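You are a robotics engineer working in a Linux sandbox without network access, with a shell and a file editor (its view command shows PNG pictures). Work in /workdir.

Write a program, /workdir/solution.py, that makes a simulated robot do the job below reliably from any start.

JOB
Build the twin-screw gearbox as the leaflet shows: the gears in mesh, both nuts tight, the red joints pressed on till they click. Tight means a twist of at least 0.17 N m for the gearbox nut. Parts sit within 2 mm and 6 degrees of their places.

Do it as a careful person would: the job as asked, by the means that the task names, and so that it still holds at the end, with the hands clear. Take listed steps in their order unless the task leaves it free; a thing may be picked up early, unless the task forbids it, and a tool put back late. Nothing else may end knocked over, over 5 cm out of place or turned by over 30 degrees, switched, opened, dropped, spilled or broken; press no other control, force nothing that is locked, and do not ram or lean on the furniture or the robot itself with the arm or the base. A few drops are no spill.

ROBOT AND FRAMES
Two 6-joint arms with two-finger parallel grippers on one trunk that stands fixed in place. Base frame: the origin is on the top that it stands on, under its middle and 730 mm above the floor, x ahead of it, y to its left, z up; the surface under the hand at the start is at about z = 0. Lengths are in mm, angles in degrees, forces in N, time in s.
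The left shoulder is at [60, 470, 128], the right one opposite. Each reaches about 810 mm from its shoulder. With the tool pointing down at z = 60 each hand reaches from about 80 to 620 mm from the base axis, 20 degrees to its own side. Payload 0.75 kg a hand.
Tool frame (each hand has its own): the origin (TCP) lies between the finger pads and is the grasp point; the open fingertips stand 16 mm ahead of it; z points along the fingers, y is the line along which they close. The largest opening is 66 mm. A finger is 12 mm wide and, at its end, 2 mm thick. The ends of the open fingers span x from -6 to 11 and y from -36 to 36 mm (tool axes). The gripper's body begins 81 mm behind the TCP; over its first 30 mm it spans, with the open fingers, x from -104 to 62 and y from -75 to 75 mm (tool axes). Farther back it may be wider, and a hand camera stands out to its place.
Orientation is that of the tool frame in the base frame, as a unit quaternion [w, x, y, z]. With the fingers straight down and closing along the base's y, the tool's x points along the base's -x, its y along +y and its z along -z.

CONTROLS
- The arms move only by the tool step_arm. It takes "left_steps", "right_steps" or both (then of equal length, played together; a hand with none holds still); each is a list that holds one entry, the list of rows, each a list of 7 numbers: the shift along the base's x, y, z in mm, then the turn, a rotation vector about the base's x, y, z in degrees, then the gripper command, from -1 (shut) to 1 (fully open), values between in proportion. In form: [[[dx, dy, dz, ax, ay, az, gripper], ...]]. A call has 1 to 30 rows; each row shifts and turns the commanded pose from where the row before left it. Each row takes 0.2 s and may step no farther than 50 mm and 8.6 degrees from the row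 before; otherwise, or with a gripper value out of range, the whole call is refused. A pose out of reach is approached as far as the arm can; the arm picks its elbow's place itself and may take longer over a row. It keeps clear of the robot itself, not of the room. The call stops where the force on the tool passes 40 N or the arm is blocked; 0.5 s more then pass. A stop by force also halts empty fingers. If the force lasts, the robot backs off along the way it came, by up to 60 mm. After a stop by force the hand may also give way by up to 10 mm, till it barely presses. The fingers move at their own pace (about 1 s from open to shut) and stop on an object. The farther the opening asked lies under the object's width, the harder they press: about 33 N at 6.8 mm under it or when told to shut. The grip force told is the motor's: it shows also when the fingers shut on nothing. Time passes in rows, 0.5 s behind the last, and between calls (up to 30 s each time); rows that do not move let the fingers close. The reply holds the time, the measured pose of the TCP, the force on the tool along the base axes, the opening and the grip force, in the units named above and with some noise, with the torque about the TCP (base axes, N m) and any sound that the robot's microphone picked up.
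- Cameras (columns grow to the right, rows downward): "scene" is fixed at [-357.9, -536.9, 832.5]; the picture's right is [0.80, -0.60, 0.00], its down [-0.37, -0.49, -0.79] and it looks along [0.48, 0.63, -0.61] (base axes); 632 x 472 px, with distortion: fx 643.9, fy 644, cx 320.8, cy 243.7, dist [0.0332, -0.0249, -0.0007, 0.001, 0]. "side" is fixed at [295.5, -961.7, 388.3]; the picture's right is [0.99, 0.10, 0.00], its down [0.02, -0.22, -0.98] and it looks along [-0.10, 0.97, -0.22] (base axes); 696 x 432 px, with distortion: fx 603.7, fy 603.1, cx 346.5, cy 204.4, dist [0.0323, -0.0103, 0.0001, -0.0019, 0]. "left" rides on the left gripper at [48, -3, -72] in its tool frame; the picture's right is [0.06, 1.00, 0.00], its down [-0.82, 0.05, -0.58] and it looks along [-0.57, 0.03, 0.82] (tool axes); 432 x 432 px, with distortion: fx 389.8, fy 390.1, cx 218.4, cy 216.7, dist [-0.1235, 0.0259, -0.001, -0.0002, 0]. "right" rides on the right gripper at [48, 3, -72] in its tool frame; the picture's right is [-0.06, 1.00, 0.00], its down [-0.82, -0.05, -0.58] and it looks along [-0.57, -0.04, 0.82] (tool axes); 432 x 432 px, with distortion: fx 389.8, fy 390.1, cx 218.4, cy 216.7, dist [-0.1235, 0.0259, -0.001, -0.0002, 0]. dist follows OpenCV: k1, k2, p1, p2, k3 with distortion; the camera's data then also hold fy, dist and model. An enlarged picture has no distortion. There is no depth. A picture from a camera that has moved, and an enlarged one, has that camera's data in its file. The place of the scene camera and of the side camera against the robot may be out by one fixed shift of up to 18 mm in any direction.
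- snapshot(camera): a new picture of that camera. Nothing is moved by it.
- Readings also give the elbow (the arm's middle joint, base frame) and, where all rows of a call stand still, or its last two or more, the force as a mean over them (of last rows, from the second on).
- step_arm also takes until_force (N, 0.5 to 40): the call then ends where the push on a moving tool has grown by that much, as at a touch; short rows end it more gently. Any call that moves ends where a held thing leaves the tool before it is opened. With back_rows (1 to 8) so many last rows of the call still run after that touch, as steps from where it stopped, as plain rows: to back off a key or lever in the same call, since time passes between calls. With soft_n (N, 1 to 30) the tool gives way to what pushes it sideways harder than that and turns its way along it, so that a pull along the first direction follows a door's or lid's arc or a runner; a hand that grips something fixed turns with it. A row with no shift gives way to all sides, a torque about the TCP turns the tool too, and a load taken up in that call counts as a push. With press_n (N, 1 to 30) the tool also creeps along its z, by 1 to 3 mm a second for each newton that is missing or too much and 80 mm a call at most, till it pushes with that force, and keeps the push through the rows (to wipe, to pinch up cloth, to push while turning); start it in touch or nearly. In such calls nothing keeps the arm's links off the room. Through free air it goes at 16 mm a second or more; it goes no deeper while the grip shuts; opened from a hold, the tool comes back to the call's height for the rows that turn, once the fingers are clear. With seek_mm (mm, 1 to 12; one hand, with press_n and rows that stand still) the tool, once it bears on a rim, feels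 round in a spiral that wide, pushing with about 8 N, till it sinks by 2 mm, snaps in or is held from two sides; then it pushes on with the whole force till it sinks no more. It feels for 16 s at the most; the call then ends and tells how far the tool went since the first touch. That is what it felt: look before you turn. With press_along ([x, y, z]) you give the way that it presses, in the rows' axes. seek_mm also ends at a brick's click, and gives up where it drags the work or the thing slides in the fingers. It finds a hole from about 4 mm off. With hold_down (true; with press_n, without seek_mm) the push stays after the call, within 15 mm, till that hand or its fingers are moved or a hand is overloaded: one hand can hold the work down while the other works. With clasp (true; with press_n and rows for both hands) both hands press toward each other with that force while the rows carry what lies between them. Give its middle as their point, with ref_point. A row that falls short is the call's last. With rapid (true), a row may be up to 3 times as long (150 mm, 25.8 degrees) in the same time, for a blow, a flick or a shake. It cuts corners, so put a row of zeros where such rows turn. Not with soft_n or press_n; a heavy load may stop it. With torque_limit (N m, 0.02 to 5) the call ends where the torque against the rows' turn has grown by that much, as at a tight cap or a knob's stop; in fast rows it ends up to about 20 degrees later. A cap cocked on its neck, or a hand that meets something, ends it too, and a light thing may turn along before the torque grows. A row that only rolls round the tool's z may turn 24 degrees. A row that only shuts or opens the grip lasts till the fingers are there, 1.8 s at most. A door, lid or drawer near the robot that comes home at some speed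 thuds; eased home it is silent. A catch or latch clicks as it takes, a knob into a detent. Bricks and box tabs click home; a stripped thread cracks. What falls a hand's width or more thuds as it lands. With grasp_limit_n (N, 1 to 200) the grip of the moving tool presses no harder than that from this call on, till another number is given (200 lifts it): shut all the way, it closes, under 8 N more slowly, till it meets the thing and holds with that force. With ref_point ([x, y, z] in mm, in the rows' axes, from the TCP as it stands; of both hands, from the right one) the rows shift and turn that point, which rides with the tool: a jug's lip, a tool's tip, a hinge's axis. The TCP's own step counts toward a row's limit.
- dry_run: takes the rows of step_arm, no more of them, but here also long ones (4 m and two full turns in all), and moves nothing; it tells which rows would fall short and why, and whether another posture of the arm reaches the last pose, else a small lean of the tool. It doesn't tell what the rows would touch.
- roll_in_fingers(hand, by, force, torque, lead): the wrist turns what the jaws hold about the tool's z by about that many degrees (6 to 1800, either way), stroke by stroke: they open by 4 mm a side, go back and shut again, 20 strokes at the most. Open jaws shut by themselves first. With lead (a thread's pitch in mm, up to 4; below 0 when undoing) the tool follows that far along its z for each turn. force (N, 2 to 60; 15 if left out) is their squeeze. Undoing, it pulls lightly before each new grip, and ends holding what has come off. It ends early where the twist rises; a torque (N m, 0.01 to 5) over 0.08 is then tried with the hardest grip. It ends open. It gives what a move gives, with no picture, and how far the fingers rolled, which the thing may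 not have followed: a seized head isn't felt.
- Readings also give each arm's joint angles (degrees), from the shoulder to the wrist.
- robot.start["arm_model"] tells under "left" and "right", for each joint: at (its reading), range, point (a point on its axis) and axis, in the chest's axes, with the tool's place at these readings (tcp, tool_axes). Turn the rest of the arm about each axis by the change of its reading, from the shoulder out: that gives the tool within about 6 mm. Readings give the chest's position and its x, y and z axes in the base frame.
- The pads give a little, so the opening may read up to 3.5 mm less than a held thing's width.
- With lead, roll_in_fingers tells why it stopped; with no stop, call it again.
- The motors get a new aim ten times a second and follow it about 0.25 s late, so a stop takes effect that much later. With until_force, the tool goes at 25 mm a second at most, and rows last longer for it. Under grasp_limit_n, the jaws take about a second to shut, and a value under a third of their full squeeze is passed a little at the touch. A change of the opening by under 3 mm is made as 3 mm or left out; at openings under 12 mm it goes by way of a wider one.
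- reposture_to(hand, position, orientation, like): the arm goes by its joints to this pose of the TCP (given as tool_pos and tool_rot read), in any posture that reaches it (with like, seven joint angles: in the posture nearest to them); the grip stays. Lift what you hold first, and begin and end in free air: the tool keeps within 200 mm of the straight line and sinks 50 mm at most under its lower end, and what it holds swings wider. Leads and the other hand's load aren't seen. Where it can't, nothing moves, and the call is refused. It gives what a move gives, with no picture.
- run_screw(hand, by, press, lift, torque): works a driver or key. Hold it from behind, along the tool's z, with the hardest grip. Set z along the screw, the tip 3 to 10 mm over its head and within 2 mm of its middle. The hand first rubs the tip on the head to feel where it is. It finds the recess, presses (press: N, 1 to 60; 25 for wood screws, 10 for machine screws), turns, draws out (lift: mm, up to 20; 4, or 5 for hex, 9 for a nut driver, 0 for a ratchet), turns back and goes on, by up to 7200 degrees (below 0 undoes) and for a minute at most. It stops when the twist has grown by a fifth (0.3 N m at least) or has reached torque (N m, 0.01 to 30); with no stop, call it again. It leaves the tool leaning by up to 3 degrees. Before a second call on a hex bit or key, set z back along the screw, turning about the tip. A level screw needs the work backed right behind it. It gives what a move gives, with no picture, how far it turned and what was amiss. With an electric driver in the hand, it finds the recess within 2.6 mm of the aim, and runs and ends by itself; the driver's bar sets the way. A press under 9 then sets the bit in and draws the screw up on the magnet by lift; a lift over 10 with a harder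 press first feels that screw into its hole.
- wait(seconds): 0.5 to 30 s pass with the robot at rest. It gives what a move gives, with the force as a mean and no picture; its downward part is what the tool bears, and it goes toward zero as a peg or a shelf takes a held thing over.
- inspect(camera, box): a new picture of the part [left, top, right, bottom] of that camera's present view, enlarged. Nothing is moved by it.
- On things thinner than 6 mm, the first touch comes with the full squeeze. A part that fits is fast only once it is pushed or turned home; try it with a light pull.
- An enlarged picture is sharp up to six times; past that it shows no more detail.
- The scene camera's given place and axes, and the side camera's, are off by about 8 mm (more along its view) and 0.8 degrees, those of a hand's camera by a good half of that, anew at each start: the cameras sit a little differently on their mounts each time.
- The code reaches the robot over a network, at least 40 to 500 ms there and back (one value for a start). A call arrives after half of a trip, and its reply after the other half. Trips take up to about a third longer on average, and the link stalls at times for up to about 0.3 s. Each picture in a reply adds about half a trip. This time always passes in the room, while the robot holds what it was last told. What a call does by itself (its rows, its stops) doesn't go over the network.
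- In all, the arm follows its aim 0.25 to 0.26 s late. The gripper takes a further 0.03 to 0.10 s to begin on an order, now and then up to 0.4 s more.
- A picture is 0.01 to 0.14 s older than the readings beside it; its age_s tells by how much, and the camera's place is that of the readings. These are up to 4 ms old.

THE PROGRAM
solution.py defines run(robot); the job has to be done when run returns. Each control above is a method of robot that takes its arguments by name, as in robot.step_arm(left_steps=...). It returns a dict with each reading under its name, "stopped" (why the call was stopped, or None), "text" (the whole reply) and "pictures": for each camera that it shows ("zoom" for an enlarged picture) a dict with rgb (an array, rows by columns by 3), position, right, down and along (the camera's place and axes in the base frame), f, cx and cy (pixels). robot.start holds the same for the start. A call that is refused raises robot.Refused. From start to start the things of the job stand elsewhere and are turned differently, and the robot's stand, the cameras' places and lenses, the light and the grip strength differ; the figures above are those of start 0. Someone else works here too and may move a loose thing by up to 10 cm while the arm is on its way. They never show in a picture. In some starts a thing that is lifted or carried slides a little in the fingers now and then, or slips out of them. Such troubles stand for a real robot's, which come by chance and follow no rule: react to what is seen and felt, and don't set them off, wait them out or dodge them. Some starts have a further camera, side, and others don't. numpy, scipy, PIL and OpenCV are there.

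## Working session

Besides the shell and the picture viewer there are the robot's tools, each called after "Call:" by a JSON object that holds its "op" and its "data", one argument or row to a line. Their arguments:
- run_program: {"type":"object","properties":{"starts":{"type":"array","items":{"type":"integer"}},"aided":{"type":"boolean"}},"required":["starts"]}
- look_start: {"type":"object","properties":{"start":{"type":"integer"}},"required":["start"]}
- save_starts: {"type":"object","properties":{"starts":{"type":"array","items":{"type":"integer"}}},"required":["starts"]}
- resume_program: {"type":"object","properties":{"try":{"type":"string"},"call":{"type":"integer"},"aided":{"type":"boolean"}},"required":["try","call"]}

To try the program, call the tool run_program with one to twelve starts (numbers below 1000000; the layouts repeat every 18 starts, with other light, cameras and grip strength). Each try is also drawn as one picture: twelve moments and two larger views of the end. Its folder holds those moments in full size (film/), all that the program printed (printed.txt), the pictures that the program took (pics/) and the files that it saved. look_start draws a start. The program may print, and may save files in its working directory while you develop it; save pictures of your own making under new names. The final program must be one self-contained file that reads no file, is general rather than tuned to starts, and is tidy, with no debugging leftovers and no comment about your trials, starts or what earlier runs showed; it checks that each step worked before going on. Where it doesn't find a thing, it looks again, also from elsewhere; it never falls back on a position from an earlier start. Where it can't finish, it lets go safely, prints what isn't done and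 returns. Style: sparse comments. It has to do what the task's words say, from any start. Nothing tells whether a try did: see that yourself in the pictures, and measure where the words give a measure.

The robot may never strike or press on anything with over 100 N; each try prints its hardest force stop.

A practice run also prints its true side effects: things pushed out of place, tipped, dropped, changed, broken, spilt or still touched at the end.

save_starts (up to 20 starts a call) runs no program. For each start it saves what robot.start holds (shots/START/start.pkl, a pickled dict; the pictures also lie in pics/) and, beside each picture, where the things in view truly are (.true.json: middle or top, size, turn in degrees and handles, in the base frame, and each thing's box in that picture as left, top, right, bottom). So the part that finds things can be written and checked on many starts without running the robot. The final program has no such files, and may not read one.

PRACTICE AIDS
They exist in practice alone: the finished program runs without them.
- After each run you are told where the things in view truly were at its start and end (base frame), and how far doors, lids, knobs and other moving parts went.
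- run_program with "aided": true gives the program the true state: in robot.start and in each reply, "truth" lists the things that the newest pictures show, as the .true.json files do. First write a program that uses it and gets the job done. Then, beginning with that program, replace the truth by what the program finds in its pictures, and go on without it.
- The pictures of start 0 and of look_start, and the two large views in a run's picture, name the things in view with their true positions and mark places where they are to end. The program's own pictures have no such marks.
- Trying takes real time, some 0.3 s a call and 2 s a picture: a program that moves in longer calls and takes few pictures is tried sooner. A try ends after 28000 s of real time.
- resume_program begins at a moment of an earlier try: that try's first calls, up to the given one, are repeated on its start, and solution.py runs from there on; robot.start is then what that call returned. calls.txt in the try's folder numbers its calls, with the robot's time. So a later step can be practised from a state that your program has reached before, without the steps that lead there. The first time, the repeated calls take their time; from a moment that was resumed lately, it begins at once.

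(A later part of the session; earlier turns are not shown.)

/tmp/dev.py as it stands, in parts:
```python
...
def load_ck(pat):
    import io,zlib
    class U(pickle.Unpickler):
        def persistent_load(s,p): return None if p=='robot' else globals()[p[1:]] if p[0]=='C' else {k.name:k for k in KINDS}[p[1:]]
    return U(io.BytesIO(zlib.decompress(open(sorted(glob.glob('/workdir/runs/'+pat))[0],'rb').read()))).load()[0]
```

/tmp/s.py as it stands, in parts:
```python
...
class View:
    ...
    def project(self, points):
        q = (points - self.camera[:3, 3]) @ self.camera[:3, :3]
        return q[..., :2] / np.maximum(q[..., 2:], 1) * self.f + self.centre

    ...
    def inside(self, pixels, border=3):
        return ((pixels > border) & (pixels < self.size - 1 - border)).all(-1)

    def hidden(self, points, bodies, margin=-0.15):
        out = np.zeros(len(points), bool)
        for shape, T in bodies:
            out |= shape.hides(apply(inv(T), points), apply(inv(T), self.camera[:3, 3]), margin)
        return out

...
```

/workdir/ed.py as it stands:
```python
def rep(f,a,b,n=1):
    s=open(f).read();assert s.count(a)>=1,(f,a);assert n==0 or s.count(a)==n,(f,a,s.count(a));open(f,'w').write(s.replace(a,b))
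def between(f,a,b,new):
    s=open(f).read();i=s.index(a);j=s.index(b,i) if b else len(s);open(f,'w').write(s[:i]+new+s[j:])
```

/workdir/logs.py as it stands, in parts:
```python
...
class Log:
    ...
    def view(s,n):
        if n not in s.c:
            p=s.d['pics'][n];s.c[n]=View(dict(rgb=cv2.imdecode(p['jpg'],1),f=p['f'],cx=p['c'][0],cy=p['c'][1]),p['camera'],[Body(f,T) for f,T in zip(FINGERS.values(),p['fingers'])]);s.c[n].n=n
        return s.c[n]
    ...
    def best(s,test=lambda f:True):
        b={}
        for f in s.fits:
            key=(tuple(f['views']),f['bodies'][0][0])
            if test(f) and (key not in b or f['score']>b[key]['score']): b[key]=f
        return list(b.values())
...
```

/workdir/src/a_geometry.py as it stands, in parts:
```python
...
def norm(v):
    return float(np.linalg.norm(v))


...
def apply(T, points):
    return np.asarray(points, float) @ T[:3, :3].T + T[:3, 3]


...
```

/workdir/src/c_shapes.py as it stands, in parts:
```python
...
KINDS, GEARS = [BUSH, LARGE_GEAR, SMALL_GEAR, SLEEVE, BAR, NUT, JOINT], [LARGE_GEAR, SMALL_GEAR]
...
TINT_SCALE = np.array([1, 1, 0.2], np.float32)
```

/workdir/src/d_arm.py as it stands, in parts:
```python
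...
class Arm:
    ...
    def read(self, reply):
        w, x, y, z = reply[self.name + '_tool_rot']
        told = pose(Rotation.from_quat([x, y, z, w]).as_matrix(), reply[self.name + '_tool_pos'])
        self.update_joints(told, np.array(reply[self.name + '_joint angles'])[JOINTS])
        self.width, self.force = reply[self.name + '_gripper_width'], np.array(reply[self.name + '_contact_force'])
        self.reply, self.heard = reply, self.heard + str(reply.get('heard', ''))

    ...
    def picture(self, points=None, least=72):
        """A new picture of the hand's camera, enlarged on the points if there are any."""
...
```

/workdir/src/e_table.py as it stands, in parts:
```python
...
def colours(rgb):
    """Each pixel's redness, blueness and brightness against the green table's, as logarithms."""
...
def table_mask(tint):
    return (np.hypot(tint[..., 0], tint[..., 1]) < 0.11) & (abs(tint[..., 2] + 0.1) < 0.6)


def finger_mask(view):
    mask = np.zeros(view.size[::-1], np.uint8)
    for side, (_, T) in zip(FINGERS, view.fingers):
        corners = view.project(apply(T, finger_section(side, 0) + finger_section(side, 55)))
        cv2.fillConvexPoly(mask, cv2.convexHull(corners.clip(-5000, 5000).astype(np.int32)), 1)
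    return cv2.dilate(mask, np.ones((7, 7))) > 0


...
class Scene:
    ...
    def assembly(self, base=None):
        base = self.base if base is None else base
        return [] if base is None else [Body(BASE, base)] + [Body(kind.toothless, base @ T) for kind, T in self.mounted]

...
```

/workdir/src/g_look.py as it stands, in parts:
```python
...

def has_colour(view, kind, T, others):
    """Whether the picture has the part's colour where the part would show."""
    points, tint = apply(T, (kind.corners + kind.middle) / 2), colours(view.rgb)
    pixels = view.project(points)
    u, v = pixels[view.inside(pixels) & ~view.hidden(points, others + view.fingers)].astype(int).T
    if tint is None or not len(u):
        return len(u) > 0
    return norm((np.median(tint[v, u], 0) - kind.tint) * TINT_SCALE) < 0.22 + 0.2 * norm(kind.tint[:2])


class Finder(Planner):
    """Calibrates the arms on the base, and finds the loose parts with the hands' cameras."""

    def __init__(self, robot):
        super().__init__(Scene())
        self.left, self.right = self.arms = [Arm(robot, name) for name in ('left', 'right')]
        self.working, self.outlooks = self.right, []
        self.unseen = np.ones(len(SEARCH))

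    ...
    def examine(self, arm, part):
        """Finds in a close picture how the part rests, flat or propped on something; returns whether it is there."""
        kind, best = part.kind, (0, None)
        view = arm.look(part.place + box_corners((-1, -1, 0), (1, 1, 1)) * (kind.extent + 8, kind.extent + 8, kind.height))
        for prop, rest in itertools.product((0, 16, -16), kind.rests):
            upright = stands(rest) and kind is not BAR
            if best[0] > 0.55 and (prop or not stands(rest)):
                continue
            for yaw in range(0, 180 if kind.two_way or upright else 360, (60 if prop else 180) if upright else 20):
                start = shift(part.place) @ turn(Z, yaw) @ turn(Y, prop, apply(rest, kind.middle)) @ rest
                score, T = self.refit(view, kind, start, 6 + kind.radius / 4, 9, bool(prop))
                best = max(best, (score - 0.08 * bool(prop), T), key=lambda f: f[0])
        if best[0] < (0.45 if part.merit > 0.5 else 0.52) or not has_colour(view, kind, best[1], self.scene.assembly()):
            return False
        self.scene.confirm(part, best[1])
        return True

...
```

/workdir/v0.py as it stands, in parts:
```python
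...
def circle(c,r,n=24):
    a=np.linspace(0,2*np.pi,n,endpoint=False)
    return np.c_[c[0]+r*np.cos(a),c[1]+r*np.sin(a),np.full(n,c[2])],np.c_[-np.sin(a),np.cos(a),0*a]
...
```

```bash
cd /workdir && cat src/i_build.py; cat exp3.py dbg.py ck.sh
```

```text
# ---------------------------------------------------------------- building

# seat: the part's pose on the base; gates: the heights over it at which the part meets a pin or a hole
Step = namedtuple('Step', 'kind seat gates')
THREAD, PITCH = 6.1, 1.0    # a nut slides down its stud to this height, where its thread takes
TWISTS = (0.27, 0.27, 0.21, 0.2, 0.185, 0.185)    # N m; the lower ones are for a grip that slips
WRIST, STROKE = np.eye(6)[5], 155    # the last joint turns a nut between this angle and its negative
STOPS = {NUT: THREAD, JOINT: 5.0}    # how high these stand over their seats before they are screwed or pressed
HOME = 2.6    # a joint that is seen lower than this has passed its catch
Seating = namedtuple('Seating', 'cost posture seat arm lean hold')


class Absent(Failed):
    """The part is not at its seat."""


def leaflet():
    def pair(kind, y, z, *gates):
        return [Step(kind, shift(0, side * y, z), gates) for side in (-1, 1)]
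    return [*pair(BUSH, HOLES, 67, 7), *pair(LARGE_GEAR, HOLES, 68, 14), *pair(SMALL_GEAR, PINS, 82, 17, 10.5),
            *pair(SLEEVE, STUDS, PLATE, 48.2), Step(BAR, shift(0, 0, 102) @ turn(Z, 90), (20.3,)),
            *pair(NUT, STUDS, 110, 12.2), *pair(BUSH, HOLES, 103, 29, 7), *pair(JOINT, HOLES, 120, 12)]


def hover_height(step):
    return step.gates[0] + 14 + 10 * (step.kind is BAR)


def mesh(kind, T):
    """The way a gear's teeth stand, as a complex number that is the same for all four gears when they mesh."""
    side = np.sign(T[1, 3])
    sense = side if kind is SMALL_GEAR else -side
    return side * np.exp(2j * np.pi * sense * heading(T[:3, 0]) / kind.period), sense


def meshed(kind, seat, mounted):
    """A seat, for a gear turned so that its teeth fall between those of the gears that are in place."""
    wanted = sum(mesh(other, T)[0] / (T[1, 3] - seat[1, 3]) ** 2 for other, T in mounted if other in GEARS and kind in GEARS)
    if not wanted:
        return seat
    own, sense = mesh(kind, seat)
    return seat @ turn(Z, sense * np.angle(wanted / own) / (2 * np.pi) * kind.period)


class Site:
    """Work at one seat, by the base's pose as the hand's camera last showed it."""

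    def __init__(self, builder, arm, step, seat, hold):
        self.builder, self.scene, self.arm, self.hold = builder, builder.scene, arm, hold
        self.kind, self.gates, self.seat, self.base = step.kind, step.gates, seat, builder.scene.base
        self.hover, self.sighted = hover_height(step), False

    def part_at(self, height):
        return self.base @ shift(0, 0, height) @ self.seat

    def tool_at(self, height):
        return self.part_at(height) @ inv(self.hold)

    @property
    def error(self):
        """How far the part, where the fingers have it, is from its seat."""
        return difference(inv(self.base) @ self.arm.tool @ self.hold, self.seat)

    def sight_base(self, views, part):
        place = self.part_at(0)[:3, 3]
        modes = spread(0.6, 0.12) if self.sighted else self.arm.doubt(place)
        seen = fit(views, self.scene.assembly(self.base), modes, [Body(self.kind.shape, part)], place, tries=12)
        say('  base', seen.score, seen.count, difference(seen.motion @ self.base @ self.seat, self.base @ self.seat))
        if seen.score > 0.42 and seen.count > 40:
            self.base, self.sighted = seen.motion @ self.base, True
        elif not self.sighted:
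            raise Failed('the base does not show')

    def measure(self, *heights):
        """The part's pose near one of these heights over its seat, as a picture shows it."""
        around = np.r_[outline_box(self.part_at(0), self.kind, 22), outline_box(self.part_at(max(heights)), self.kind, 8)]
        views = [self.arm.look(around)] + ([] if self.sighted else [self.arm.look()])
        self.sight_base(views, self.part_at(heights[0]))
        best = 0, None
        for height in heights:
            if best[0] < 0.6:
                modes = spread((0.4, 0.4, 2), (1, 1, 0.5)) if height < 8 else spread((1, 1, 3), (4, 4, 0.5))
                found = fit_part(views[:1], self.kind, self.part_at(height), modes, self.scene.assembly(self.base))
                say('  measured', height, found[0], difference(found[1], self.part_at(0)))
                best = max(best, found, key=lambda f: f[0])
        if best[0] < 0.4:
            raise Absent(f'the {self.kind.name} does not show at its place')
        return best[1]

    def height(self, T):
        return apply(inv(self.part_at(0)) @ T, np.zeros(3))[2]


class Insertion(Site):
    """Takes a held part down to its seat and leaves it there."""

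    def __init__(self, builder, arm, step, seat, hold):
        super().__init__(builder, arm, step, seat, hold)
        self.part, self.planned = arm.load or Part(step.kind, np.zeros(3), 1), hold
        self.stop, self.slack = STOPS.get(step.kind, 0), 3.5 if step.kind is JOINT else 1.8
        self.lodged = self.stop + 2.3 if self.stop else min(self.gates[-1] - 3, 10)    # let go below this, it stays

    def sight(self):
        """Looks at the held part and the base together."""
        arm, part, mouth = self.arm, self.part, self.part_at(self.gates[0])[:3, 3]
        views = [arm.look()] if self.kind is BAR or not self.sighted else []
        if self.kind is not BAR:
            views.append(arm.look(np.r_[outline_box(arm.tool @ part.hold, self.kind, 4), mouth + box_corners((-20,) * 3, (20, 20, 0))]))
        self.builder.check_hold(arm, views[-1], self.scene.assembly(self.base))
        say('  hold', difference(part.hold, self.hold))
        self.hold = part.hold
        self.sight_base(views, arm.tool @ part.hold)
        if self.kind in GEARS:
            self.match_teeth(views)

    def match_teeth(self, views):
        others = [Body(self.kind.shape, self.arm.tool @ self.hold)] + self.scene.assembly(self.base)
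        for kind, T in self.scene.mounted:
            if kind in GEARS:
                score, seen = fit_part(views, kind, self.base @ T, spread(0.25, 0), others)
                say('  teeth', kind.name, score, difference(seen, self.base @ T))
                if score > 0.35:
                    T[:3, :3] = turn(Z, heading((inv(self.base) @ seen)[:3, 0]))[:3, :3]
        self.seat = meshed(self.kind, self.seat, self.scene.mounted)

    def line_up(self):
        for height, within in ((self.hover - 7, None), (self.gates[0] + 2.5, (0.7, 2.2))):
            self.sight()
            slid = difference(self.hold, self.planned)
            if norm(slid[:3]) > 4.5 or norm(slid[3:5]) > 7:
                raise Failed(f'the {self.kind.name} slid in the fingers')
            self.arm.move_to(self.tool_at(height), within, 8)
        say('  line', self.error - (0, 0, self.gates[0], 0, 0, 0))

    def lower(self):
        """Returns whether the part has gone past all its gates."""
        arm = self.arm
        for gate in self.gates:
            if self.error[2] > gate - 3:
                arm.push_to(self.tool_at(gate - 5))
                say('  gate', gate, self.error, arm.force)
            if self.error[2] > gate - 3 and arm.force[2] < 6:
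                arm.press_to(self.tool_at(gate - 4), 5)
                say('  more', gate, self.error, arm.force)
            if self.error[2] > gate - 2.5:
                arm.seek()
                say('  seek', self.error, arm.force)
            if self.error[2] > gate - 2.5 or not self.builder.holding(arm):
                return False
            self.base = shift(*apply(pose(self.base[:3, :3]), self.error[:3] * (1, 1, 0))) @ self.base
        if self.error[2] > self.stop + 1:
            arm.push_to(self.tool_at(self.stop - 2))
            say('  seat', self.error, arm.force, arm.width)
        for force, beyond in ((4, 1.2), (9, 2)):
            if self.error[2] > self.stop + beyond:
                arm.press_to(self.tool_at(self.stop), force)
                say('  seat', force, self.error, arm.force, arm.width)
        if self.error[2] > self.lodged:
            arm.seek()
            say('  seek2', self.error, arm.force)
        return True

    def settled(self):
        """Returns whether the free part is down; where it has stuck on its way, the fingers take it again."""
        T = self.measure(*dict.fromkeys((self.stop, 0, self.stop + 4, *self.gates)))
        if self.height(T) < self.stop + self.slack:
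            if self.kind in GEARS:
                self.seat = self.seat @ turn(Z, heading((inv(self.part_at(0)) @ T)[:3, 0]))
            return True
        target = shift(apply(T, self.kind.middle) - apply(self.part_at(0), self.kind.middle)) @ self.tool_at(0)
        self.arm.move_to(target, (1.5, 1.5))
        self.arm.set_opening(0)
        self.arm.load, self.part.hold = self.part, self.hold
        self.arm.move_to(self.tool_at(self.hover))
        return False

    def run(self):
        if not self.arm.load and self.settled():
            return self.seat
        for _ in range(3):
            self.line_up()
            through = self.lower()
            self.sight()
            say('  seen', self.error)
            if through and self.error[2] < self.lodged:
                self.builder.let_go(self.arm)
                if self.settled():
                    return self.seat
            else:
                self.arm.move_to(self.tool_at(self.hover))
        raise Failed(f'the {self.kind.name} does not go in')


class Tightening(Site):
    """Runs a nut down its stud with the wrist, stroke by stroke, and tightens it."""

    def twist(self):
        return -np.array(self.arm.reply[self.arm.name + '_ft_torque']) @ self.arm.tool[:3, 2]

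    def grip(self, height, pad):
        """Winds the wrist back and shuts the fingers so that the nut lies at x = pad between them."""
        arm = self.arm
        self.hold = shift(pad - self.hold[0, 3], 0, 0) @ self.hold
        above = arm.line_to(shift(0, 0, max(0, height + 8 - self.error[2])) @ arm.tool)[-1]
        arm.follow([above, np.r_[above[:5], -STROKE * arm.sense]])
        self.seat = self.seat @ turn(Z, heading((inv(self.part_at(0)) @ arm.tool @ self.hold)[:3, 0]))
        arm.move_to(self.tool_at(height - 0.7), (0.8, 1.2), 8)
        arm.set_opening(0)
        say('  grip', self.error - (0, 0, height, 0, 0, 0), arm.width, arm.reply[arm.name + '_finger_force'])
        if not self.gripping():
            raise Failed('the fingers missed the nut')

    def gripping(self):
        return -4 < self.arm.width - NUT.width < 2 and norm(self.error[:2]) < 3

    def release(self):
        self.arm.relax()
        self.arm.set_opening(NUT.width + 11)

    def roll(self, angle, pace, limit):
        """Turns the wrist alone, following the thread; returns whether the twist grew by the limit."""
        arm = self.arm
        rates = joint_twists(*arm.linkage.chain(arm.command))
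        goal = arm.command + np.linalg.solve(rates, [0, 0, -angle / 360 * PITCH, 0, 0, 0]) + arm.sense * WRIST * angle
        stopped = arm.send(list(np.linspace(arm.command, goal, int(angle / pace) + 2)[1:]), torque_limit=limit)
        if stopped and 'torque' not in stopped:
            raise Failed(f'the {arm.name} arm was stopped: {stopped}')
        return bool(stopped)

    def run_down(self, height):
        """One stroke, slow near the seat; returns the nut's new height and whether it resists."""
        arm, resists = self.arm, False
        self.grip(max(height, 0), -arm.errors[18])
        if height >= THREAD:
            arm.press_to(self.tool_at(height - 1), 6)
            say('  preload', self.error, arm.force)
        highest = max(self.error[2], THREAD) + 3
        while arm.roll < STROKE - 10 and self.gripping() and not resists:
            before, free = arm.roll, (height - 0.6) / PITCH * 360
            resists = self.roll(min(STROKE - before, max(free, 78)), 6.9 if free > 78 else 3, 0.15) or self.twist() > 0.15
            height -= (arm.roll - before) / 360 * PITCH
            say('  rolled', height, arm.roll, self.error[:3], arm.force, self.twist(), arm.width)
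        if self.error[2] > highest:
            arm.load = Part(NUT, np.zeros(3), 1)
            arm.load.hold = self.hold
            raise Failed('the thread does not take the nut')
        self.release()
        return height, resists

    def cinch(self, height, limit):
        """Turns the nut on a little, held in the pads' middle; returns whether it stood that twist."""
        self.grip(max(height, 0), PAD)
        stood = self.roll(45, 3, limit)
        say('  cinch', limit, stood, self.arm.roll + STROKE, self.twist(), self.error[:3], self.arm.force, self.arm.width)
        self.release()
        return stood

    def tighten(self, height):
        """Returns whether the nut has twice stood more than the twist that is asked for."""
        stood = 0
        for limit in TWISTS:
            stood += self.cinch(height, limit)
            if stood == 2:
                return True
        return False

    def run(self):
        height = self.height(self.measure(THREAD, 3, 0))
        height = THREAD if height > THREAD - 1.5 else height - 0.5
        for _ in range(14):
            height, resists = self.run_down(height)
            tight = resists and self.tighten(height)
            if tight:
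                break
        self.arm.move_to(shift(0, 0, 24) @ self.arm.tool)
        if self.height(self.measure(0, 3, THREAD)) > 1.8 or not tight:
            raise Failed('the nut is not tight')


class Pressing(Site):
    """Presses a joint home with the shut fingertips."""

    def clicked(self):
        return any(sound in arm.heard for sound in ('snap', 'click') for arm in self.builder.arms)

    def run(self):
        arm = self.arm
        height = self.height(self.measure(STOPS[JOINT], 0, 9))
        if height < HOME and self.clicked():
            return
        arm.set_opening(0)
        arm.move_to(self.tool_at(height + 4), (1, 2), 6)
        for force in (10, 18, 26):
            arm.press_to(self.tool_at(0), force)
            say('  press', force, self.error, arm.force)
            if self.error[2] < HOME and self.clicked():
                break
        arm.relax()
        arm.move_to(self.tool_at(self.hover))
        arm.set_opening(30)
        if self.height(self.measure(0, STOPS[JOINT])) > HOME:
            raise Failed('the joint is not home')


class Builder(Handler):
    def __init__(self, robot):
        super().__init__(robot)
        self.clue = None    # where the part that is wanted was last seen
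        self.visited = False    # whether it has been over its seat, and may be there

    def best_seating(self, arm, step, hold, width):
        choices = []
        for spin in spins(step.kind):
            seat = meshed(step.kind, step.seat, self.scene.mounted) @ turn(Z, spin)
            T = self.scene.base @ seat @ inv(hold)
            inward = T[:3, 0] @ self.scene.base[:3, 1] * np.sign(seat[1, 3])
            choices.append((1 + tilt_of(T) / 6 - inward + (arm is self.right), T, seat))
        return self.best_posture(arm, choices, 6, hover_height(step), width=width, loaded=False)

    def seatings(self, step, holds, width):
        """For each arm and each of the holds that reach the seat a Seating, the cheapest first."""
        found = [Seating(*best, arm, lean, hold) for arm in self.arms for lean, hold in holds(arm)
                 for best in [self.best_seating(arm, step, hold, width)] if best]
        if not found:
            raise Failed(f'no hand reaches the place of the {step.kind.name}')
        return sorted(found, key=lambda seating: seating.cost)

    def ways_in(self, step):
        leans = [0] if step.kind is NUT else [0, 10, -10, 20, -20, 30, -30, 45, -45]
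        return self.seatings(step, lambda arm: [(lean, nominal_hold(arm, step.kind, lean)) for lean in leans], step.kind.width + 10)

    def plan(self, part, ways, detour):
        """The best grasp, and whether it leads straight to the seat or to another place on the table."""
        least, plan = np.inf, None
        for way in ways:
            grasp = self.best_grasp(way.arm, part, way.lean, least - way.cost)
            if grasp:
                least, plan = way.cost + grasp.cost, (grasp, True)
        cost, taker = ways[0].cost + detour, ways[0].arm
        for lean, arm in itertools.product(sorted(range(-135, 136, 15), key=abs), self.arms):
            grasp = self.best_grasp(arm, part, lean, least - cost)
            rest = grasp and self.best_rest(arm, taker, part, grasp.hold, least - cost - grasp.cost)
            if rest:
                least, plan = cost + grasp.cost + rest.cost, (grasp, False)
        if not plan:
            raise Failed(f'the {part.kind.name} cannot be grasped')
        say(part.kind.name, part.place, part.pose[:3, 2], plan[0].arm.name, 'direct' if plan[1] else 'MOVE', least, plan[0].cost, 'lean', wrap(heading(plan[0].hold[[2, 0], 2]) - 180), plan[0].posture)
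        return plan

    def work_at(self, step, way, width, work):
        """Takes an empty hand over a seat at which a part stands."""
        self.scene.pending = [Body(step.kind.toothless, self.scene.base @ shift(0, 0, step.gates[0]) @ way.seat)]
        way.arm.grip = opening_command(width)
        self.go(way.arm, way.posture)
        self.scene.pending = []
        return work(self, way.arm, step, way.seat, way.hold).run()

    def mount(self, step):
        """Gets a part into a hand, by way of a better place on the table if need be, and puts it in."""
        ways, direct = self.ways_in(step), len(self.mishaps) % 2 == 1
        if self.visited and not self.working.load:
            with suppress(Absent):
                return self.work_at(step, ways[0], step.kind.width + 12, Insertion)
        self.visited = False
        for moves in range(4):
            if not self.working.load:
                part = self.find(step.kind, ways[0].arm.shoulder * (1, 0.55, 0) + 200 * X if self.clue is None else self.clue)
                self.clue, part.troubles = part.place, part.troubles + 1
                if step.kind is BAR and self.draw_clear(part):
                    part = self.find(BAR, part.place)
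                grasp, direct = self.plan(part, ways, 6 + 10 * moves + 6 * (step.kind is JOINT))
                self.pick(part, grasp)
                part.troubles -= 1
            arm, part = self.working, self.working.load
            best = direct and self.best_seating(arm, step, part.hold, step.kind.width + 10)
            if best:
                say(' insert', best.cost, best.posture)
                self.go(arm, best.posture)
                self.clue, self.visited = None, True
                return Insertion(self, arm, step, best.tag, part.hold).run()
            self.put_down(arm, ways[0].arm)
            self.clue = part.place
        raise Failed(f'the {step.kind.name} cannot be taken the right way up')

    def build(self, step):
        seat = self.mount(step)
        checkpoint(self, 'fin', step)
        if step.kind is NUT:
            self.work_at(step, self.ways_in(step)[0], NUT.width + 11, Tightening)
        if step.kind is JOINT:
            holds = [(lean, touching(JOINT, lean)) for lean in (0, 10, -10, 20, -20)]
            way = min(self.seatings(step, lambda arm: holds, 30), key=lambda way: way.cost + abs(way.lean) / 2)
            self.work_at(step, way, 30, Pressing)
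        self.scene.mounted.append((step.kind, seat))
        self.clue, self.visited, self.left.heard, self.right.heard = None, False, '', ''

    def recover(self):
        """Gets the hand free after a failure, and looks for what it may have lost."""
        arm, self.scene.pending = self.working, []
        arm.relax()
        lost = arm.load and not self.holding(arm)
        place = arm.tool[:3, 3] * (1, 1, 0)
        if lost:
            arm.load = None
        if not arm.load and arm.width < 30:
            arm.set_opening(arm.width + 11)
        for rise in (60, 40, 20) if arm.tool[2, 3] < 190 else ():
            above = arm.joints_for(shift(0, 0, rise) @ arm.tool, arm.q)
            if above is not None and self.room(arm, [above])[0] > min(self.room(arm, [arm.q])[0], 8):
                arm.move_to(shift(0, 0, rise) @ arm.tool)
                break
        if lost:
            self.clue = place
            self.look_at(place, 330)

    def persist(self, action, *arguments):
        self.mishaps = []
        while True:
            try:
                if self.mishaps:
                    self.recover()
                return action(*arguments)
            except Failed as failure:
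                self.mishaps.append(self.working.tool)
                if len(self.mishaps) > 7:
                    raise
                say('FAILED', failure)
                print(f'Trying again: {failure}.')

    def finish(self):
        """Sets down what a hand still holds, and takes the hands away."""
        with suppress(Failed):
            if self.working.load:
                self.put_down(self.working, self.working)
        for arm in sorted(self.arms, key=lambda arm: arm is not self.working):
            if arm.load:
                arm.set_opening(arm.width + 11)
            arm.load, self.working = None, arm
            self.park(arm)


def run(robot):
    builder, steps = Builder(robot), leaflet()
    try:
        builder.persist(builder.survey)
        while steps:
            checkpoint(builder, 15 - len(steps))
            builder.persist(builder.build, steps[0])
            steps.pop(0)
    except Failed as failure:
        print(f'Given up: {failure}. Not done: {", ".join(step.kind.name for step in steps)}.')
    try:
        builder.persist(builder.finish)
    except Failed as failure:
        print(f'The hands are not taken away: {failure}.')


_run = run
def experiment(robot):
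    if 'BLOB' not in globals(): return _run(robot)
    B,k0=restore(robot,BLOB)
    for k,step in list(enumerate(leaflet()))[int(k0):]:
        checkpoint(B,k)
        B.persist(B.build,step)
    B.persist(B.finish)

# ======== development wrapper
import pickle, sys, time, traceback, os, io, base64, zlib
np.set_printoptions(precision=2, suppress=True, linewidth=200)
FITS, MOVES, TEXTS, _fit, _send = [], [], [], fit, Arm.send
def _who(n=2):
    f = sys._getframe(n); out = []
    while f and len(out) < 3 and f.f_code.co_name != 'run':
        if f.f_code.co_name[0] != '<': out.append(f.f_code.co_name)
        f = f.f_back
    return '<'.join(out)
def _names():
    return {id(BASE): 'base', **{id(k.toothless): k.name + '-' for k in KINDS}, **{id(k.shape): k.name for k in KINDS}, **{id(s): 'finger' for s in FINGERS.values()}}
PICS = {}
def fit(views, bodies, modes, others=(), about=None, tries=8):
    r = _fit(views, bodies, modes, others, about, tries)
    N = _names(); pack = lambda bs, M=np.eye(4): [(N.get(id(s), '?'), M @ T) for s, T in bs]
    for v in views:
        if not hasattr(v, 'n'):
            v.n = len(PICS); PICS[v.n] = dict(jpg=cv2.imencode('.png', v.rgb)[1], f=v.f, c=v.centre, camera=v.camera, fingers=[T for _, T in v.fingers], call=CALLS[0])
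    FITS.append(dict(who=_who(), views=[v.n for v in views], bodies=pack(bodies, r.motion), start=pack(bodies), others=pack(others), score=r.score, count=r.count, modes=modes, about=about))
    return r
def _dsend(self, commands, stride=36, **o):
    q0, c0 = self.q, self.command
    r = _send(self, commands, stride, **o)
    MOVES.append(dict(arm=self.name, who=_who(), q0=q0, c0=c0, commands=commands, q=self.q, stopped=r, force=self.force, o=o, call=CALLS[0], bearing=self.bearing(self.q)))
    return r
Arm.send = _dsend
CALLS = [0]
class Counting:
    def __init__(self, robot): self._r = robot; self.start = robot.start; self.Refused = robot.Refused; self.clock = 0
    def __getattr__(self, n):
        def call(**k):
            CALLS[0] += 1
            r = getattr(self._r, n)(**k); self.clock = r.get("clock", self.clock)
            TEXTS.append((CALLS[0], n, {a: b for a, b in k.items() if 'steps' not in a}, r['text']))
            extra = {a: r[a] for a in r if 'sound' in a or 'heard' in a}
            if extra or r.get('stopped'): say('   !', n, r.get('stopped'), extra)
            return r
        return call
SAY = open('say.txt', 'w')
def say(*a): print('[%d]' % CALLS[0], *[round(float(x), 2) if isinstance(x, (float, np.floating)) else x for x in a], flush=True, file=SAY)
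class _P(pickle.Pickler):
    def persistent_id(s, o):
        if isinstance(o, Kind): return 'K' + o.name
        if isinstance(o, Counting): return 'robot'
        if isinstance(o, type) and o.__name__ in globals() and globals()[o.__name__] is o: return 'C' + o.__name__
    def reducer_override(s, o):
        if type(o).__name__ in ('Builder', 'Arm', 'Scene', 'Part', 'Linkage'): return object.__new__, (type(o),), o.__dict__
        return NotImplemented
K = [0]
def checkpoint(B, k, step=None):
    if k == 'fin':
        if step.kind not in STOPS: return
        k = K[0] + .5
    else: K[0] = k
    B.scene.gaps = {}
    f = io.BytesIO()
    for a in B.arms: a.reply = None; a.lens = {**a.lens, 'rgb': np.zeros_like(a.lens['rgb'])}
    _P(f).dump((B, k, CALLS[0])); open('ck_%04.1f_%d.pkl' % (k, CALLS[0]), 'wb').write(zlib.compress(f.getvalue()))
def restore(robot, blob):
    class U(pickle.Unpickler):
        def persistent_load(s, p): return robot if p == 'robot' else globals()[p[1:]] if p[0] == 'C' else {k.name: k for k in KINDS}[p[1:]]
    B, k, CALLS[0] = U(io.BytesIO(zlib.decompress(base64.b64decode(blob)))).load()
    B.mishaps = []
    if len(B.unseen) != len(SEARCH):
        B.unseen = np.ones(len(SEARCH)); B.outlooks = [(a, q, B.covered(a, q) * c.max()) for a, q, c in B.outlooks]
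    for a in B.arms: a.sense = np.sign(a.linkage.axes[5] @ a.linkage.tool[:3, 2])
    return B, k
_main = experiment if 'experiment' in globals() else run
EXTRA = {}
def run(robot):
    robot = Counting(robot)
    try: _main(robot)
    except BaseException: traceback.print_exc(limit=-2, file=sys.stdout)
    pickle.dump(dict(fits=FITS, moves=MOVES, pics=PICS, texts=TEXTS, **EXTRA), open('log.pkl', 'wb'))
    print('calls', CALLS[0], 'clock', robot.clock, 'cpu %.0f' % time.process_time())
#!/bin/sh
# ck.sh RUN NAME : append a checkpoint to solution.py
f=$(ls runs/$1/ck_$2.pkl | head -1); echo $f
echo "BLOB='$(base64 -w0 $f)'" >> solution.py; wc -c solution.py
```

```bash
cd /workdir && cat /tmp/t_ex.py; cat lint.py | head -40; python3 lint.py; sed -n '/\[64[0-9]\]/p' runs/025_start7/say.txt; sed -n '/\[27[0-9]\]/p' runs/027_start9/say.txt
```

```text
import sys,time; sys.path.insert(0,'/workdir')
from logs import *
KN={k.name:k for k in KINDS}
for run in sys.argv[1:]:
    L=Log(run);seen={}
    cks=sorted(glob.glob(f'/workdir/runs/{run}/ck_*'),key=lambda f:int(f.split('_')[-1][:-4]))
    for f in L.fits:
        if 'examine' in f['who']: seen.setdefault(f['views'][0],[]).append(f)
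    for n,fs in seen.items():
        f=fs[0];old=max(fs,key=lambda f:f['score']*(f['count']>40));v=L.view(n);kind=KN[f['start'][0][0]];place=apply(f['start'][0][1],kind.middle)*(1,1,0)
        ck=[c for c in cks if int(c.split('_')[-1][:-4])<=L.call(f)] or cks[:1]
        B=load_ck(ck[-1].split('runs/')[1])
        class A: look=staticmethod(lambda *a:v)
        p=Part(kind,place,.9);B.scene.parts.append(p);t=time.time();ok=B.examine(A,p);To=old['bodies'][0][1]
        if not ok and old['score']<.45 and time.time()-t<8: continue
        d=norm(apply(p.pose,kind.middle)-apply(To,kind.middle));a=min(angle_between(p.pose[:3,2],To[:3,2]),angle_between(p.pose[:3,2],-To[:3,2]) if kind.two_way else 180)
        if not ok or d>1 or a>2 or old['score']<.55 or time.time()-t>8: print(run,L.call(f),kind.name,'old %.2f'%old['score'],ok,'d %.1f a %.1f'%(d,a),p.pose[:3,2],'%.1fs'%(time.time()-t),flush=True)
import ast,builtins,symtable,sys,re
src=open(sys.argv[1] if len(sys.argv)>1 else 'solution.py').read();top=symtable.symtable(src,'s','exec')
G={s.get_name() for s in top.get_symbols() if s.is_assigned() or s.is_imported() or s.is_namespace()}|set(dir(builtins));used=set()
def walk(t):
    for s in t.get_symbols():
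        if s.is_global() and s.is_referenced():
            used.add(s.get_name())
            if s.get_name() not in G: print('undefined',s.get_name(),'in',t.get_name())
        elif t.get_type()=='function' and s.is_local() and not s.is_referenced() and not s.is_free() and s.get_name() not in('_','self') and not any(s.get_name() in [x.get_name() for x in c.get_symbols()] for c in t.get_children()): print('unused local',s.get_name(),'in',t.get_name())
    for c in t.get_children(): walk(c)
walk(top)
print('unused globals',sorted(G-set(dir(builtins))-used))
T=ast.parse(src);defs={n.name for c in ast.walk(T) if isinstance(c,ast.ClassDef) for n in c.body if isinstance(n,ast.FunctionDef)}
st={n.attr for n in ast.walk(T) if isinstance(n,ast.Attribute) and isinstance(n.ctx,ast.Store)};ld={n.attr for n in ast.walk(T) if isinstance(n,ast.Attribute) and isinstance(n.ctx,ast.Load)}
print('unused attrs',sorted((defs|st)-ld))
own={n.attr for n in ast.walk(T) if isinstance(n,ast.Attribute) and isinstance(n.value,ast.Name) and n.value.id in('self','arm','part','kind','builder','scene','step','way','grasp')}
print('unknown attrs',sorted(own-defs-st))
unused local .0 in genexpr
unused local border in outlines
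unused local M in outlines
unused local .0 in genexpr
unused local side in finger_section
unused local x in rectangle
unused local y in rectangle
unused local z in rectangle
unused local corner in rectangle
unused local z in teeth
unused local lines in teeth
unused local .0 in genexpr
unused local tool in fingers
unused local width in fingers
unused local .0 in genexpr
unused local .0 in genexpr
unused local gone in take_in
unused local width in hand_balls
unused local tag in lambda
unused local .0 in genexpr
unused local margin in outline_box
unused local corners in outline_box
unused local robot in __init__
unused local centre in calibrate
unused local distance in calibrate
unused local .0 in genexpr
unused local place in best_grasp
unused local more in best_grasp
unused local .0 in genexpr
unused local level in draw_clear
unused local .0 in genexpr
unused local kind in pair
unused local y in pair
unused local z in pair
unused local gates in pair
unused local .0 in genexpr
unused local .0 in genexpr
unused local holds in seatings
unused local width in seatings
unused local arm in lambda
unused local arm in lambda
unused local .0 in genexpr
unused local M in lambda
unused local s in persistent_id
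unused local s in reducer_override
unused local s in persistent_load
unused globals ['finger_shape', 'os']
unused attrs ['__getattr__', 'persistent_id', 'persistent_load', 'reducer_override']
unknown attrs ['cost', 'lean', 'posture']
[641]   base 0.78 421 [ 0.33 -0.77  0.23  0.01  0.23 -0.03]
[641]   measured 0 0.87 [-0.04  0.2  -0.04 -0.23 -0.03 -0.  ]
[647] joint [227.17 226.98   0.  ] [-0.58  0.81 -0.  ] left MOVE 23.13 0.01 lean -90.0 [ 56.35  -1.47 129.47  -3.81  53.17   5.24]
[649]  pick 0.8 [ 0.43  0.01  0.09 -0.04 -0.03  0.03]
```

```bash
cd /workdir && cat > /tmp/t_ex2.py <<'E'
import sys,time; sys.path.insert(0,'/workdir')
from logs import *
KN={k.name:k for k in KINDS}
ims=[]
for run,call in (('025_start7',644),('027_start9',277)):
    L=Log(run)
    fs=[f for f in L.fits if 'examine' in f['who'] and L.call(f)==call]
    old=max(fs,key=lambda f:f['score']*(f['count']>40));v=L.view(fs[0]['views'][0]);kind=KN[old['start'][0][0]]
    T=old['bodies'][0][1]
    cks=sorted(glob.glob(f'/workdir/runs/{run}/ck_*'),key=lambda f:int(f.split('_')[-1][:-4]))
    ck=[c for c in cks if int(c.split('_')[-1][:-4])<=call] or cks[:1]
    B=load_ck(ck[-1].split('runs/')[1])
    tint=colours(v.rgb)
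    print(run,call,kind.name,old['score'],T[:3,3],T[:3,2],has_colour(v,kind,T,B.scene.assembly()), tint is None)
    pts=apply(T,(kind.corners+kind.middle)/2);px=v.project(pts);ok=v.inside(px)&~v.hidden(pts,B.scene.assembly()+v.fingers)
    u,w=px[ok].astype(int).T
    if tint is not None and len(u): print(np.median(tint[w,u],0),kind.tint, ok.mean())
    im=v.rgb.copy()
    for a,b in px.astype(int): cv2.circle(im,(int(a),int(b)),2,(255,255,0),-1)
    ims.append(cv2.resize(im,(500,500)))
cv2.imwrite('/tmp/m.png',np.hstack(ims)[...,::-1])
E
python3 /tmp/t_ex2.py; grep -n "" runs/027_start9/say.txt | head -20
```

```text
025_start7 644 joint 0.6643351472249096 [236.52 214.72   8.41] [-0.59  0.81 -0.01] False False
[ 0.54 -0.03 -0.5 ] [ 0.96  0.02 -0.75] 1.0
027_start9 277 bar 0.9017951036124583 [394.67  79.41  14.58] [0.01 0.04 1.  ] False False
[-0.11  0.24  0.16] [-0.25  0.66 -0.4 ] 0.9444444444444444
1:[280]  draw [ 17.68 -17.68   0.  ] 12.0 9.53 1.0
2:[283]   drawn [0.34 0.49 0.58 0.19 0.01 0.13] [-8.1 10.5  9.2]
3:[284]   drawn [ 2.29 -4.29  0.73 -0.05  0.13  0.01] [-8.1  8.3  8.4]
4:[285]   drawn [ 4.42 -9.27  0.86  0.03  0.25 -0.29] [-9.   8.   7.1]
5:[286]   drawn [  6.86 -12.85   0.79  -0.09   0.26  -0.32] [-10.1   9.    8.9]
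6:[287]   drawn [ 10.53 -18.22  -0.47  -0.11   0.26  -0.5 ] [-9.6  8.2  7.4]
7:[288]   drawn [ 13.7  -21.6   -0.14   0.1    0.5   -0.73] [-10.3   9.8   8.2]
8:[294] FAILED the bar cannot be grasped
9:[299]  draw [0. 0. 0.] 12.0 12.0 0.63
10:[299] FAILED the bar cannot be grasped
11:[303]  draw [0. 0. 0.] 12.0 12.0 0.6
12:[303] FAILED the bar cannot be grasped
13:[308]  draw [17.68 17.68  0.  ] 12.0 11.84 0.48
14:[311]   drawn [ 0.09  0.22  0.37 -0.02 -0.04 -0.04] [-2.3  3.8  9.5]
15:[312]   drawn [ 0.09  0.42  0.27  0.1  -0.02 -0.16] [-5.9  5.8  8.9]
16:[313]   drawn [ 0.39  0.6   0.28  0.06  0.09 -0.63] [-1.9  1.3 10.8]
17:[314]   drawn [ 1.2   1.69  0.18 -0.06  0.05 -0.96] [ 5.8 -9.1 14.5]
18:[315]   drawn [ 2.8   3.55  0.4  -0.1   0.16 -1.43] [-2.  -2.1 11.4]
19:[316]   drawn [ 5.2   6.31 -0.19 -0.02  0.28 -1.66] [ 0.7 -6.  13. ]
20:[322] bar [413.6   63.72   0.  ] [0.03 0.1  0.99] left direct 10.31 9.31 lean 0.0 [ 49.58  42.63  58.44  -2.07  78.5  -48.75]
```

View /tmp/m.png

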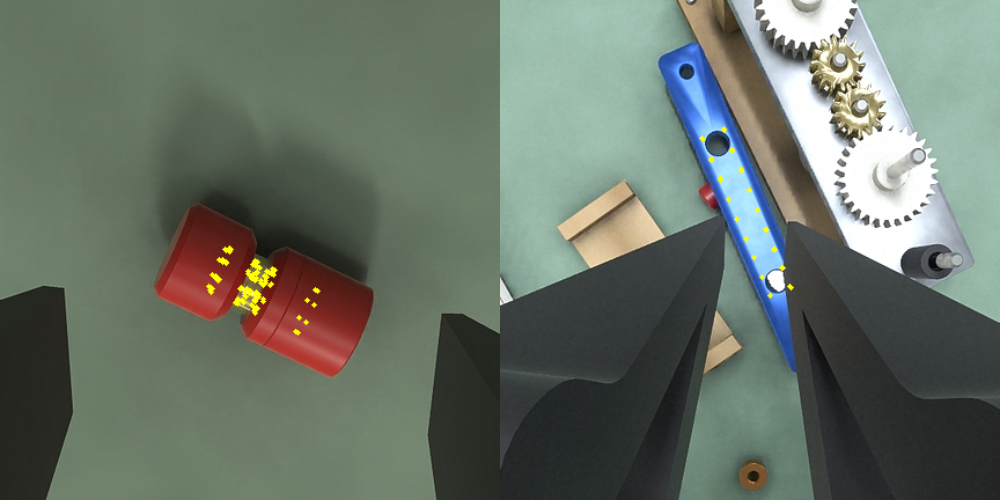

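```bash
cd /workdir && cat > /tmp/t_ex3.py <<'E'
import sys,time; sys.path.insert(0,'/workdir')
from logs import *
KN={k.name:k for k in KINDS}
def frac(view, kind, T):
    tint, mask = colours(view.rgb), np.zeros(view.size[::-1], np.uint8)
    cv2.fillConvexPoly(mask, cv2.convexHull(np.int32(view.project(apply(T, kind.corners)))), 1)
    if tint is None: return -1
    seen = tint[(mask > 0) & ~finger_mask(view)]
    miss = np.linalg.norm((seen - kind.tint) * TINT_SCALE, axis=1)
    return np.sum((miss < 0.22 + 0.2*norm(kind.tint[:2])) & ~table_mask(seen)) / max(len(seen),1)
R={}
for d in sorted(glob.glob('/workdir/runs/02[2-7]_*')):
    run=d.split('/')[-1]
    if not os.path.exists(d+'/log.pkl'): continue
    L=Log(run);seen={}
    for f in L.fits:
        if 'examine' in f['who']: seen.setdefault(f['views'][0],[]).append(f)
    for n,fs in seen.items():
        old=max(fs,key=lambda f:f['score']*(f['count']>40));v=L.view(n);kind=KN[old['start'][0][0]]
        fr=frac(v,kind,old['bodies'][0][1])
        R.setdefault(kind.name,[]).append((fr,old['score'],run,L.call(old)))
for k,r in R.items():
    good=sorted(x for x in r if x[1]>.55); bad=sorted(x for x in r if .38<x[1]<=.55)
    print(k,len(good),'good lowest:',[('%.2f %.2f'%x[:2],*x[2:]) for x in good[:4]])
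    print('    doubtful:',[('%.2f %.2f'%x[:2],*x[2:]) for x in bad])
E
python3 /tmp/t_ex3.py
```

```text
bush 106 good lowest: [('0.85 0.77', '023_start5', 658), ('0.90 0.76', '023_start12', 658), ('0.90 0.79', '023_start6', 87), ('0.90 0.85', '023_start2', 77)]
    doubtful: []
large gear 45 good lowest: [('0.67 0.70', '023_start8', 108), ('0.73 0.71', '025_start14', 134), ('0.74 0.77', '023_start3', 131), ('0.83 0.65', '023_start5', 128)]
    doubtful: []
small gear 41 good lowest: [('0.69 0.63', '023_start3', 155), ('0.77 0.60', '023_start4', 151), ('0.79 0.63', '025_start15', 160), ('0.80 0.66', '025_start9', 164)]
    doubtful: [('0.82 0.53', '023_start6', 180), ('0.83 0.54', '023_start5', 153), ('0.86 0.54', '025_start6', 158)]
sleeve 52 good lowest: [('0.87 0.84', '022_start1', 241), ('0.88 0.76', '023_start12', 251), ('0.88 0.75', '023_start8', 206), ('0.88 0.88', '022_start16', 201)]
    doubtful: []
bar 44 good lowest: [('0.64 0.90', '027_start9', 277), ('0.80 0.75', '023_start2', 359), ('0.81 0.90', '025_start9', 293), ('0.83 0.89', '025_start9', 313)]
    doubtful: [('0.80 0.45', '022_start16', 251)]
nut 53 good lowest: [('0.79 0.88', '023_start7', 301), ('0.79 0.88', '023_start1', 353), ('0.79 0.84', '023_start12', 474), ('0.79 0.87', '022_start0', 306)]
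    doubtful: [('0.00 0.38', '027_start9', 644), ('0.00 0.53', '027_start9', 500), ('0.00 0.53', '027_start9', 639), ('0.01 0.52', '027_start9', 534), ('0.08 0.53', '027_start9', 657), ('0.12 0.52', '027_start9', 524), ('0.19 0.43', '027_start9', 565), ('0.39 0.49', '027_start9', 490), ('0.39 0.54', '027_start9', 629), ('0.40 0.47', '027_start9', 510), ('0.46 0.49', '027_start9', 593), ('0.47 0.43', '027_start9', 557), ('0.48 0.46', '027_start9', 647)]
joint 52 good lowest: [('0.64 0.77', '022_start16', 638), ('0.82 0.76', '022_start10', 848), ('0.83 0.56', '024_start2', 745), ('0.84 0.59', '022_start16', 712)]
    doubtful: [('0.84 0.54', '024_start2', 792), ('0.86 0.54', '023_start7', 829), ('0.86 0.54', '025_start7', 783), ('0.87 0.54', '023_start11', 715), ('0.92 0.52', '023_start13', 683)]
```

```bash
cd /workdir && cat > /tmp/e1.py <<'E'
import sys; sys.path.insert(0,'/workdir')
from ed import *
f='src/g_look.py'
s=open(f).read()
a=s.index('def has_colour'); b=s.index('class Finder')
s=s[:a]+'''def colour_share(view, kind, T):
    """The share of a part's silhouette that has the part's colour in the picture."""
    tint, mask = colours(view.rgb), np.zeros(view.size[::-1], np.uint8)
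    if tint is None:
        return 0.6
    cv2.fillConvexPoly(mask, cv2.convexHull(np.int32(view.project(apply(T, kind.corners)).clip(-5000, 5000))), 1)
    seen = tint[(mask > 0) & ~finger_mask(view)]
    alike = np.linalg.norm((seen - kind.tint) * TINT_SCALE, axis=1) < 0.22 + 0.2 * norm(kind.tint[:2])
    return np.sum(alike & ~table_mask(seen)) / max(len(seen), 1)


'''+s[b:]
s=s.replace("or not has_colour(view, kind, best[1], self.scene.assembly()):","or best[0] + colour_share(view, kind, best[1]) < 1.1:")
open(f,'w').write(s)
E
python3 /tmp/e1.py; grep -n "colour_share" -r src; ./mk.sh exp3.py dbg.py; python3 lint.py | grep -v "unused local"; cat /tmp/t_w.py
```

```text
src/g_look.py:33:def colour_share(view, kind, T):
src/g_look.py:166:        if best[0] < (0.45 if part.merit > 0.5 else 0.52) or best[0] + colour_share(view, kind, best[1]) < 1.1:
undefined BLOB in experiment
unused globals ['finger_shape', 'os']
unused attrs ['__getattr__', 'persistent_id', 'persistent_load', 'reducer_override']
unknown attrs ['cost', 'lean', 'posture']
import sys; sys.path.insert(0,'/workdir')
from logs import *
for d in sorted(glob.glob('/workdir/runs/02[2-5]_*')):
    run=d.split('/')[-1]
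    try: L=Log(run);B=load_ck(run+'/ck_*')
    except Exception as e: print(run,e);continue
    a=B.left;ys=[]
    for m in L.moves:
        if m['arm']=='left':
            T,axes,j=a.chain(m['q']);y=apply(turn(axes[1],-11.3,j[1]),j[2])[1];ys.append((y,m['call'],m['q'][:3].round(0),j[2][1]))
            if m['stopped'] and 'blocked' in m['stopped']: print('   BLOCK',run,ys[-1],m['stopped'][:80])
    print(run,'walls',B.scene.walls[1,1],'bare',GRID[B.scene.bare][:,1].max(),'max upper',max(ys,key=lambda y:y[0]),[l for c,n,o,t in L.d['texts'] for l in t.split('\n') if 'leant' in l][:2])
```

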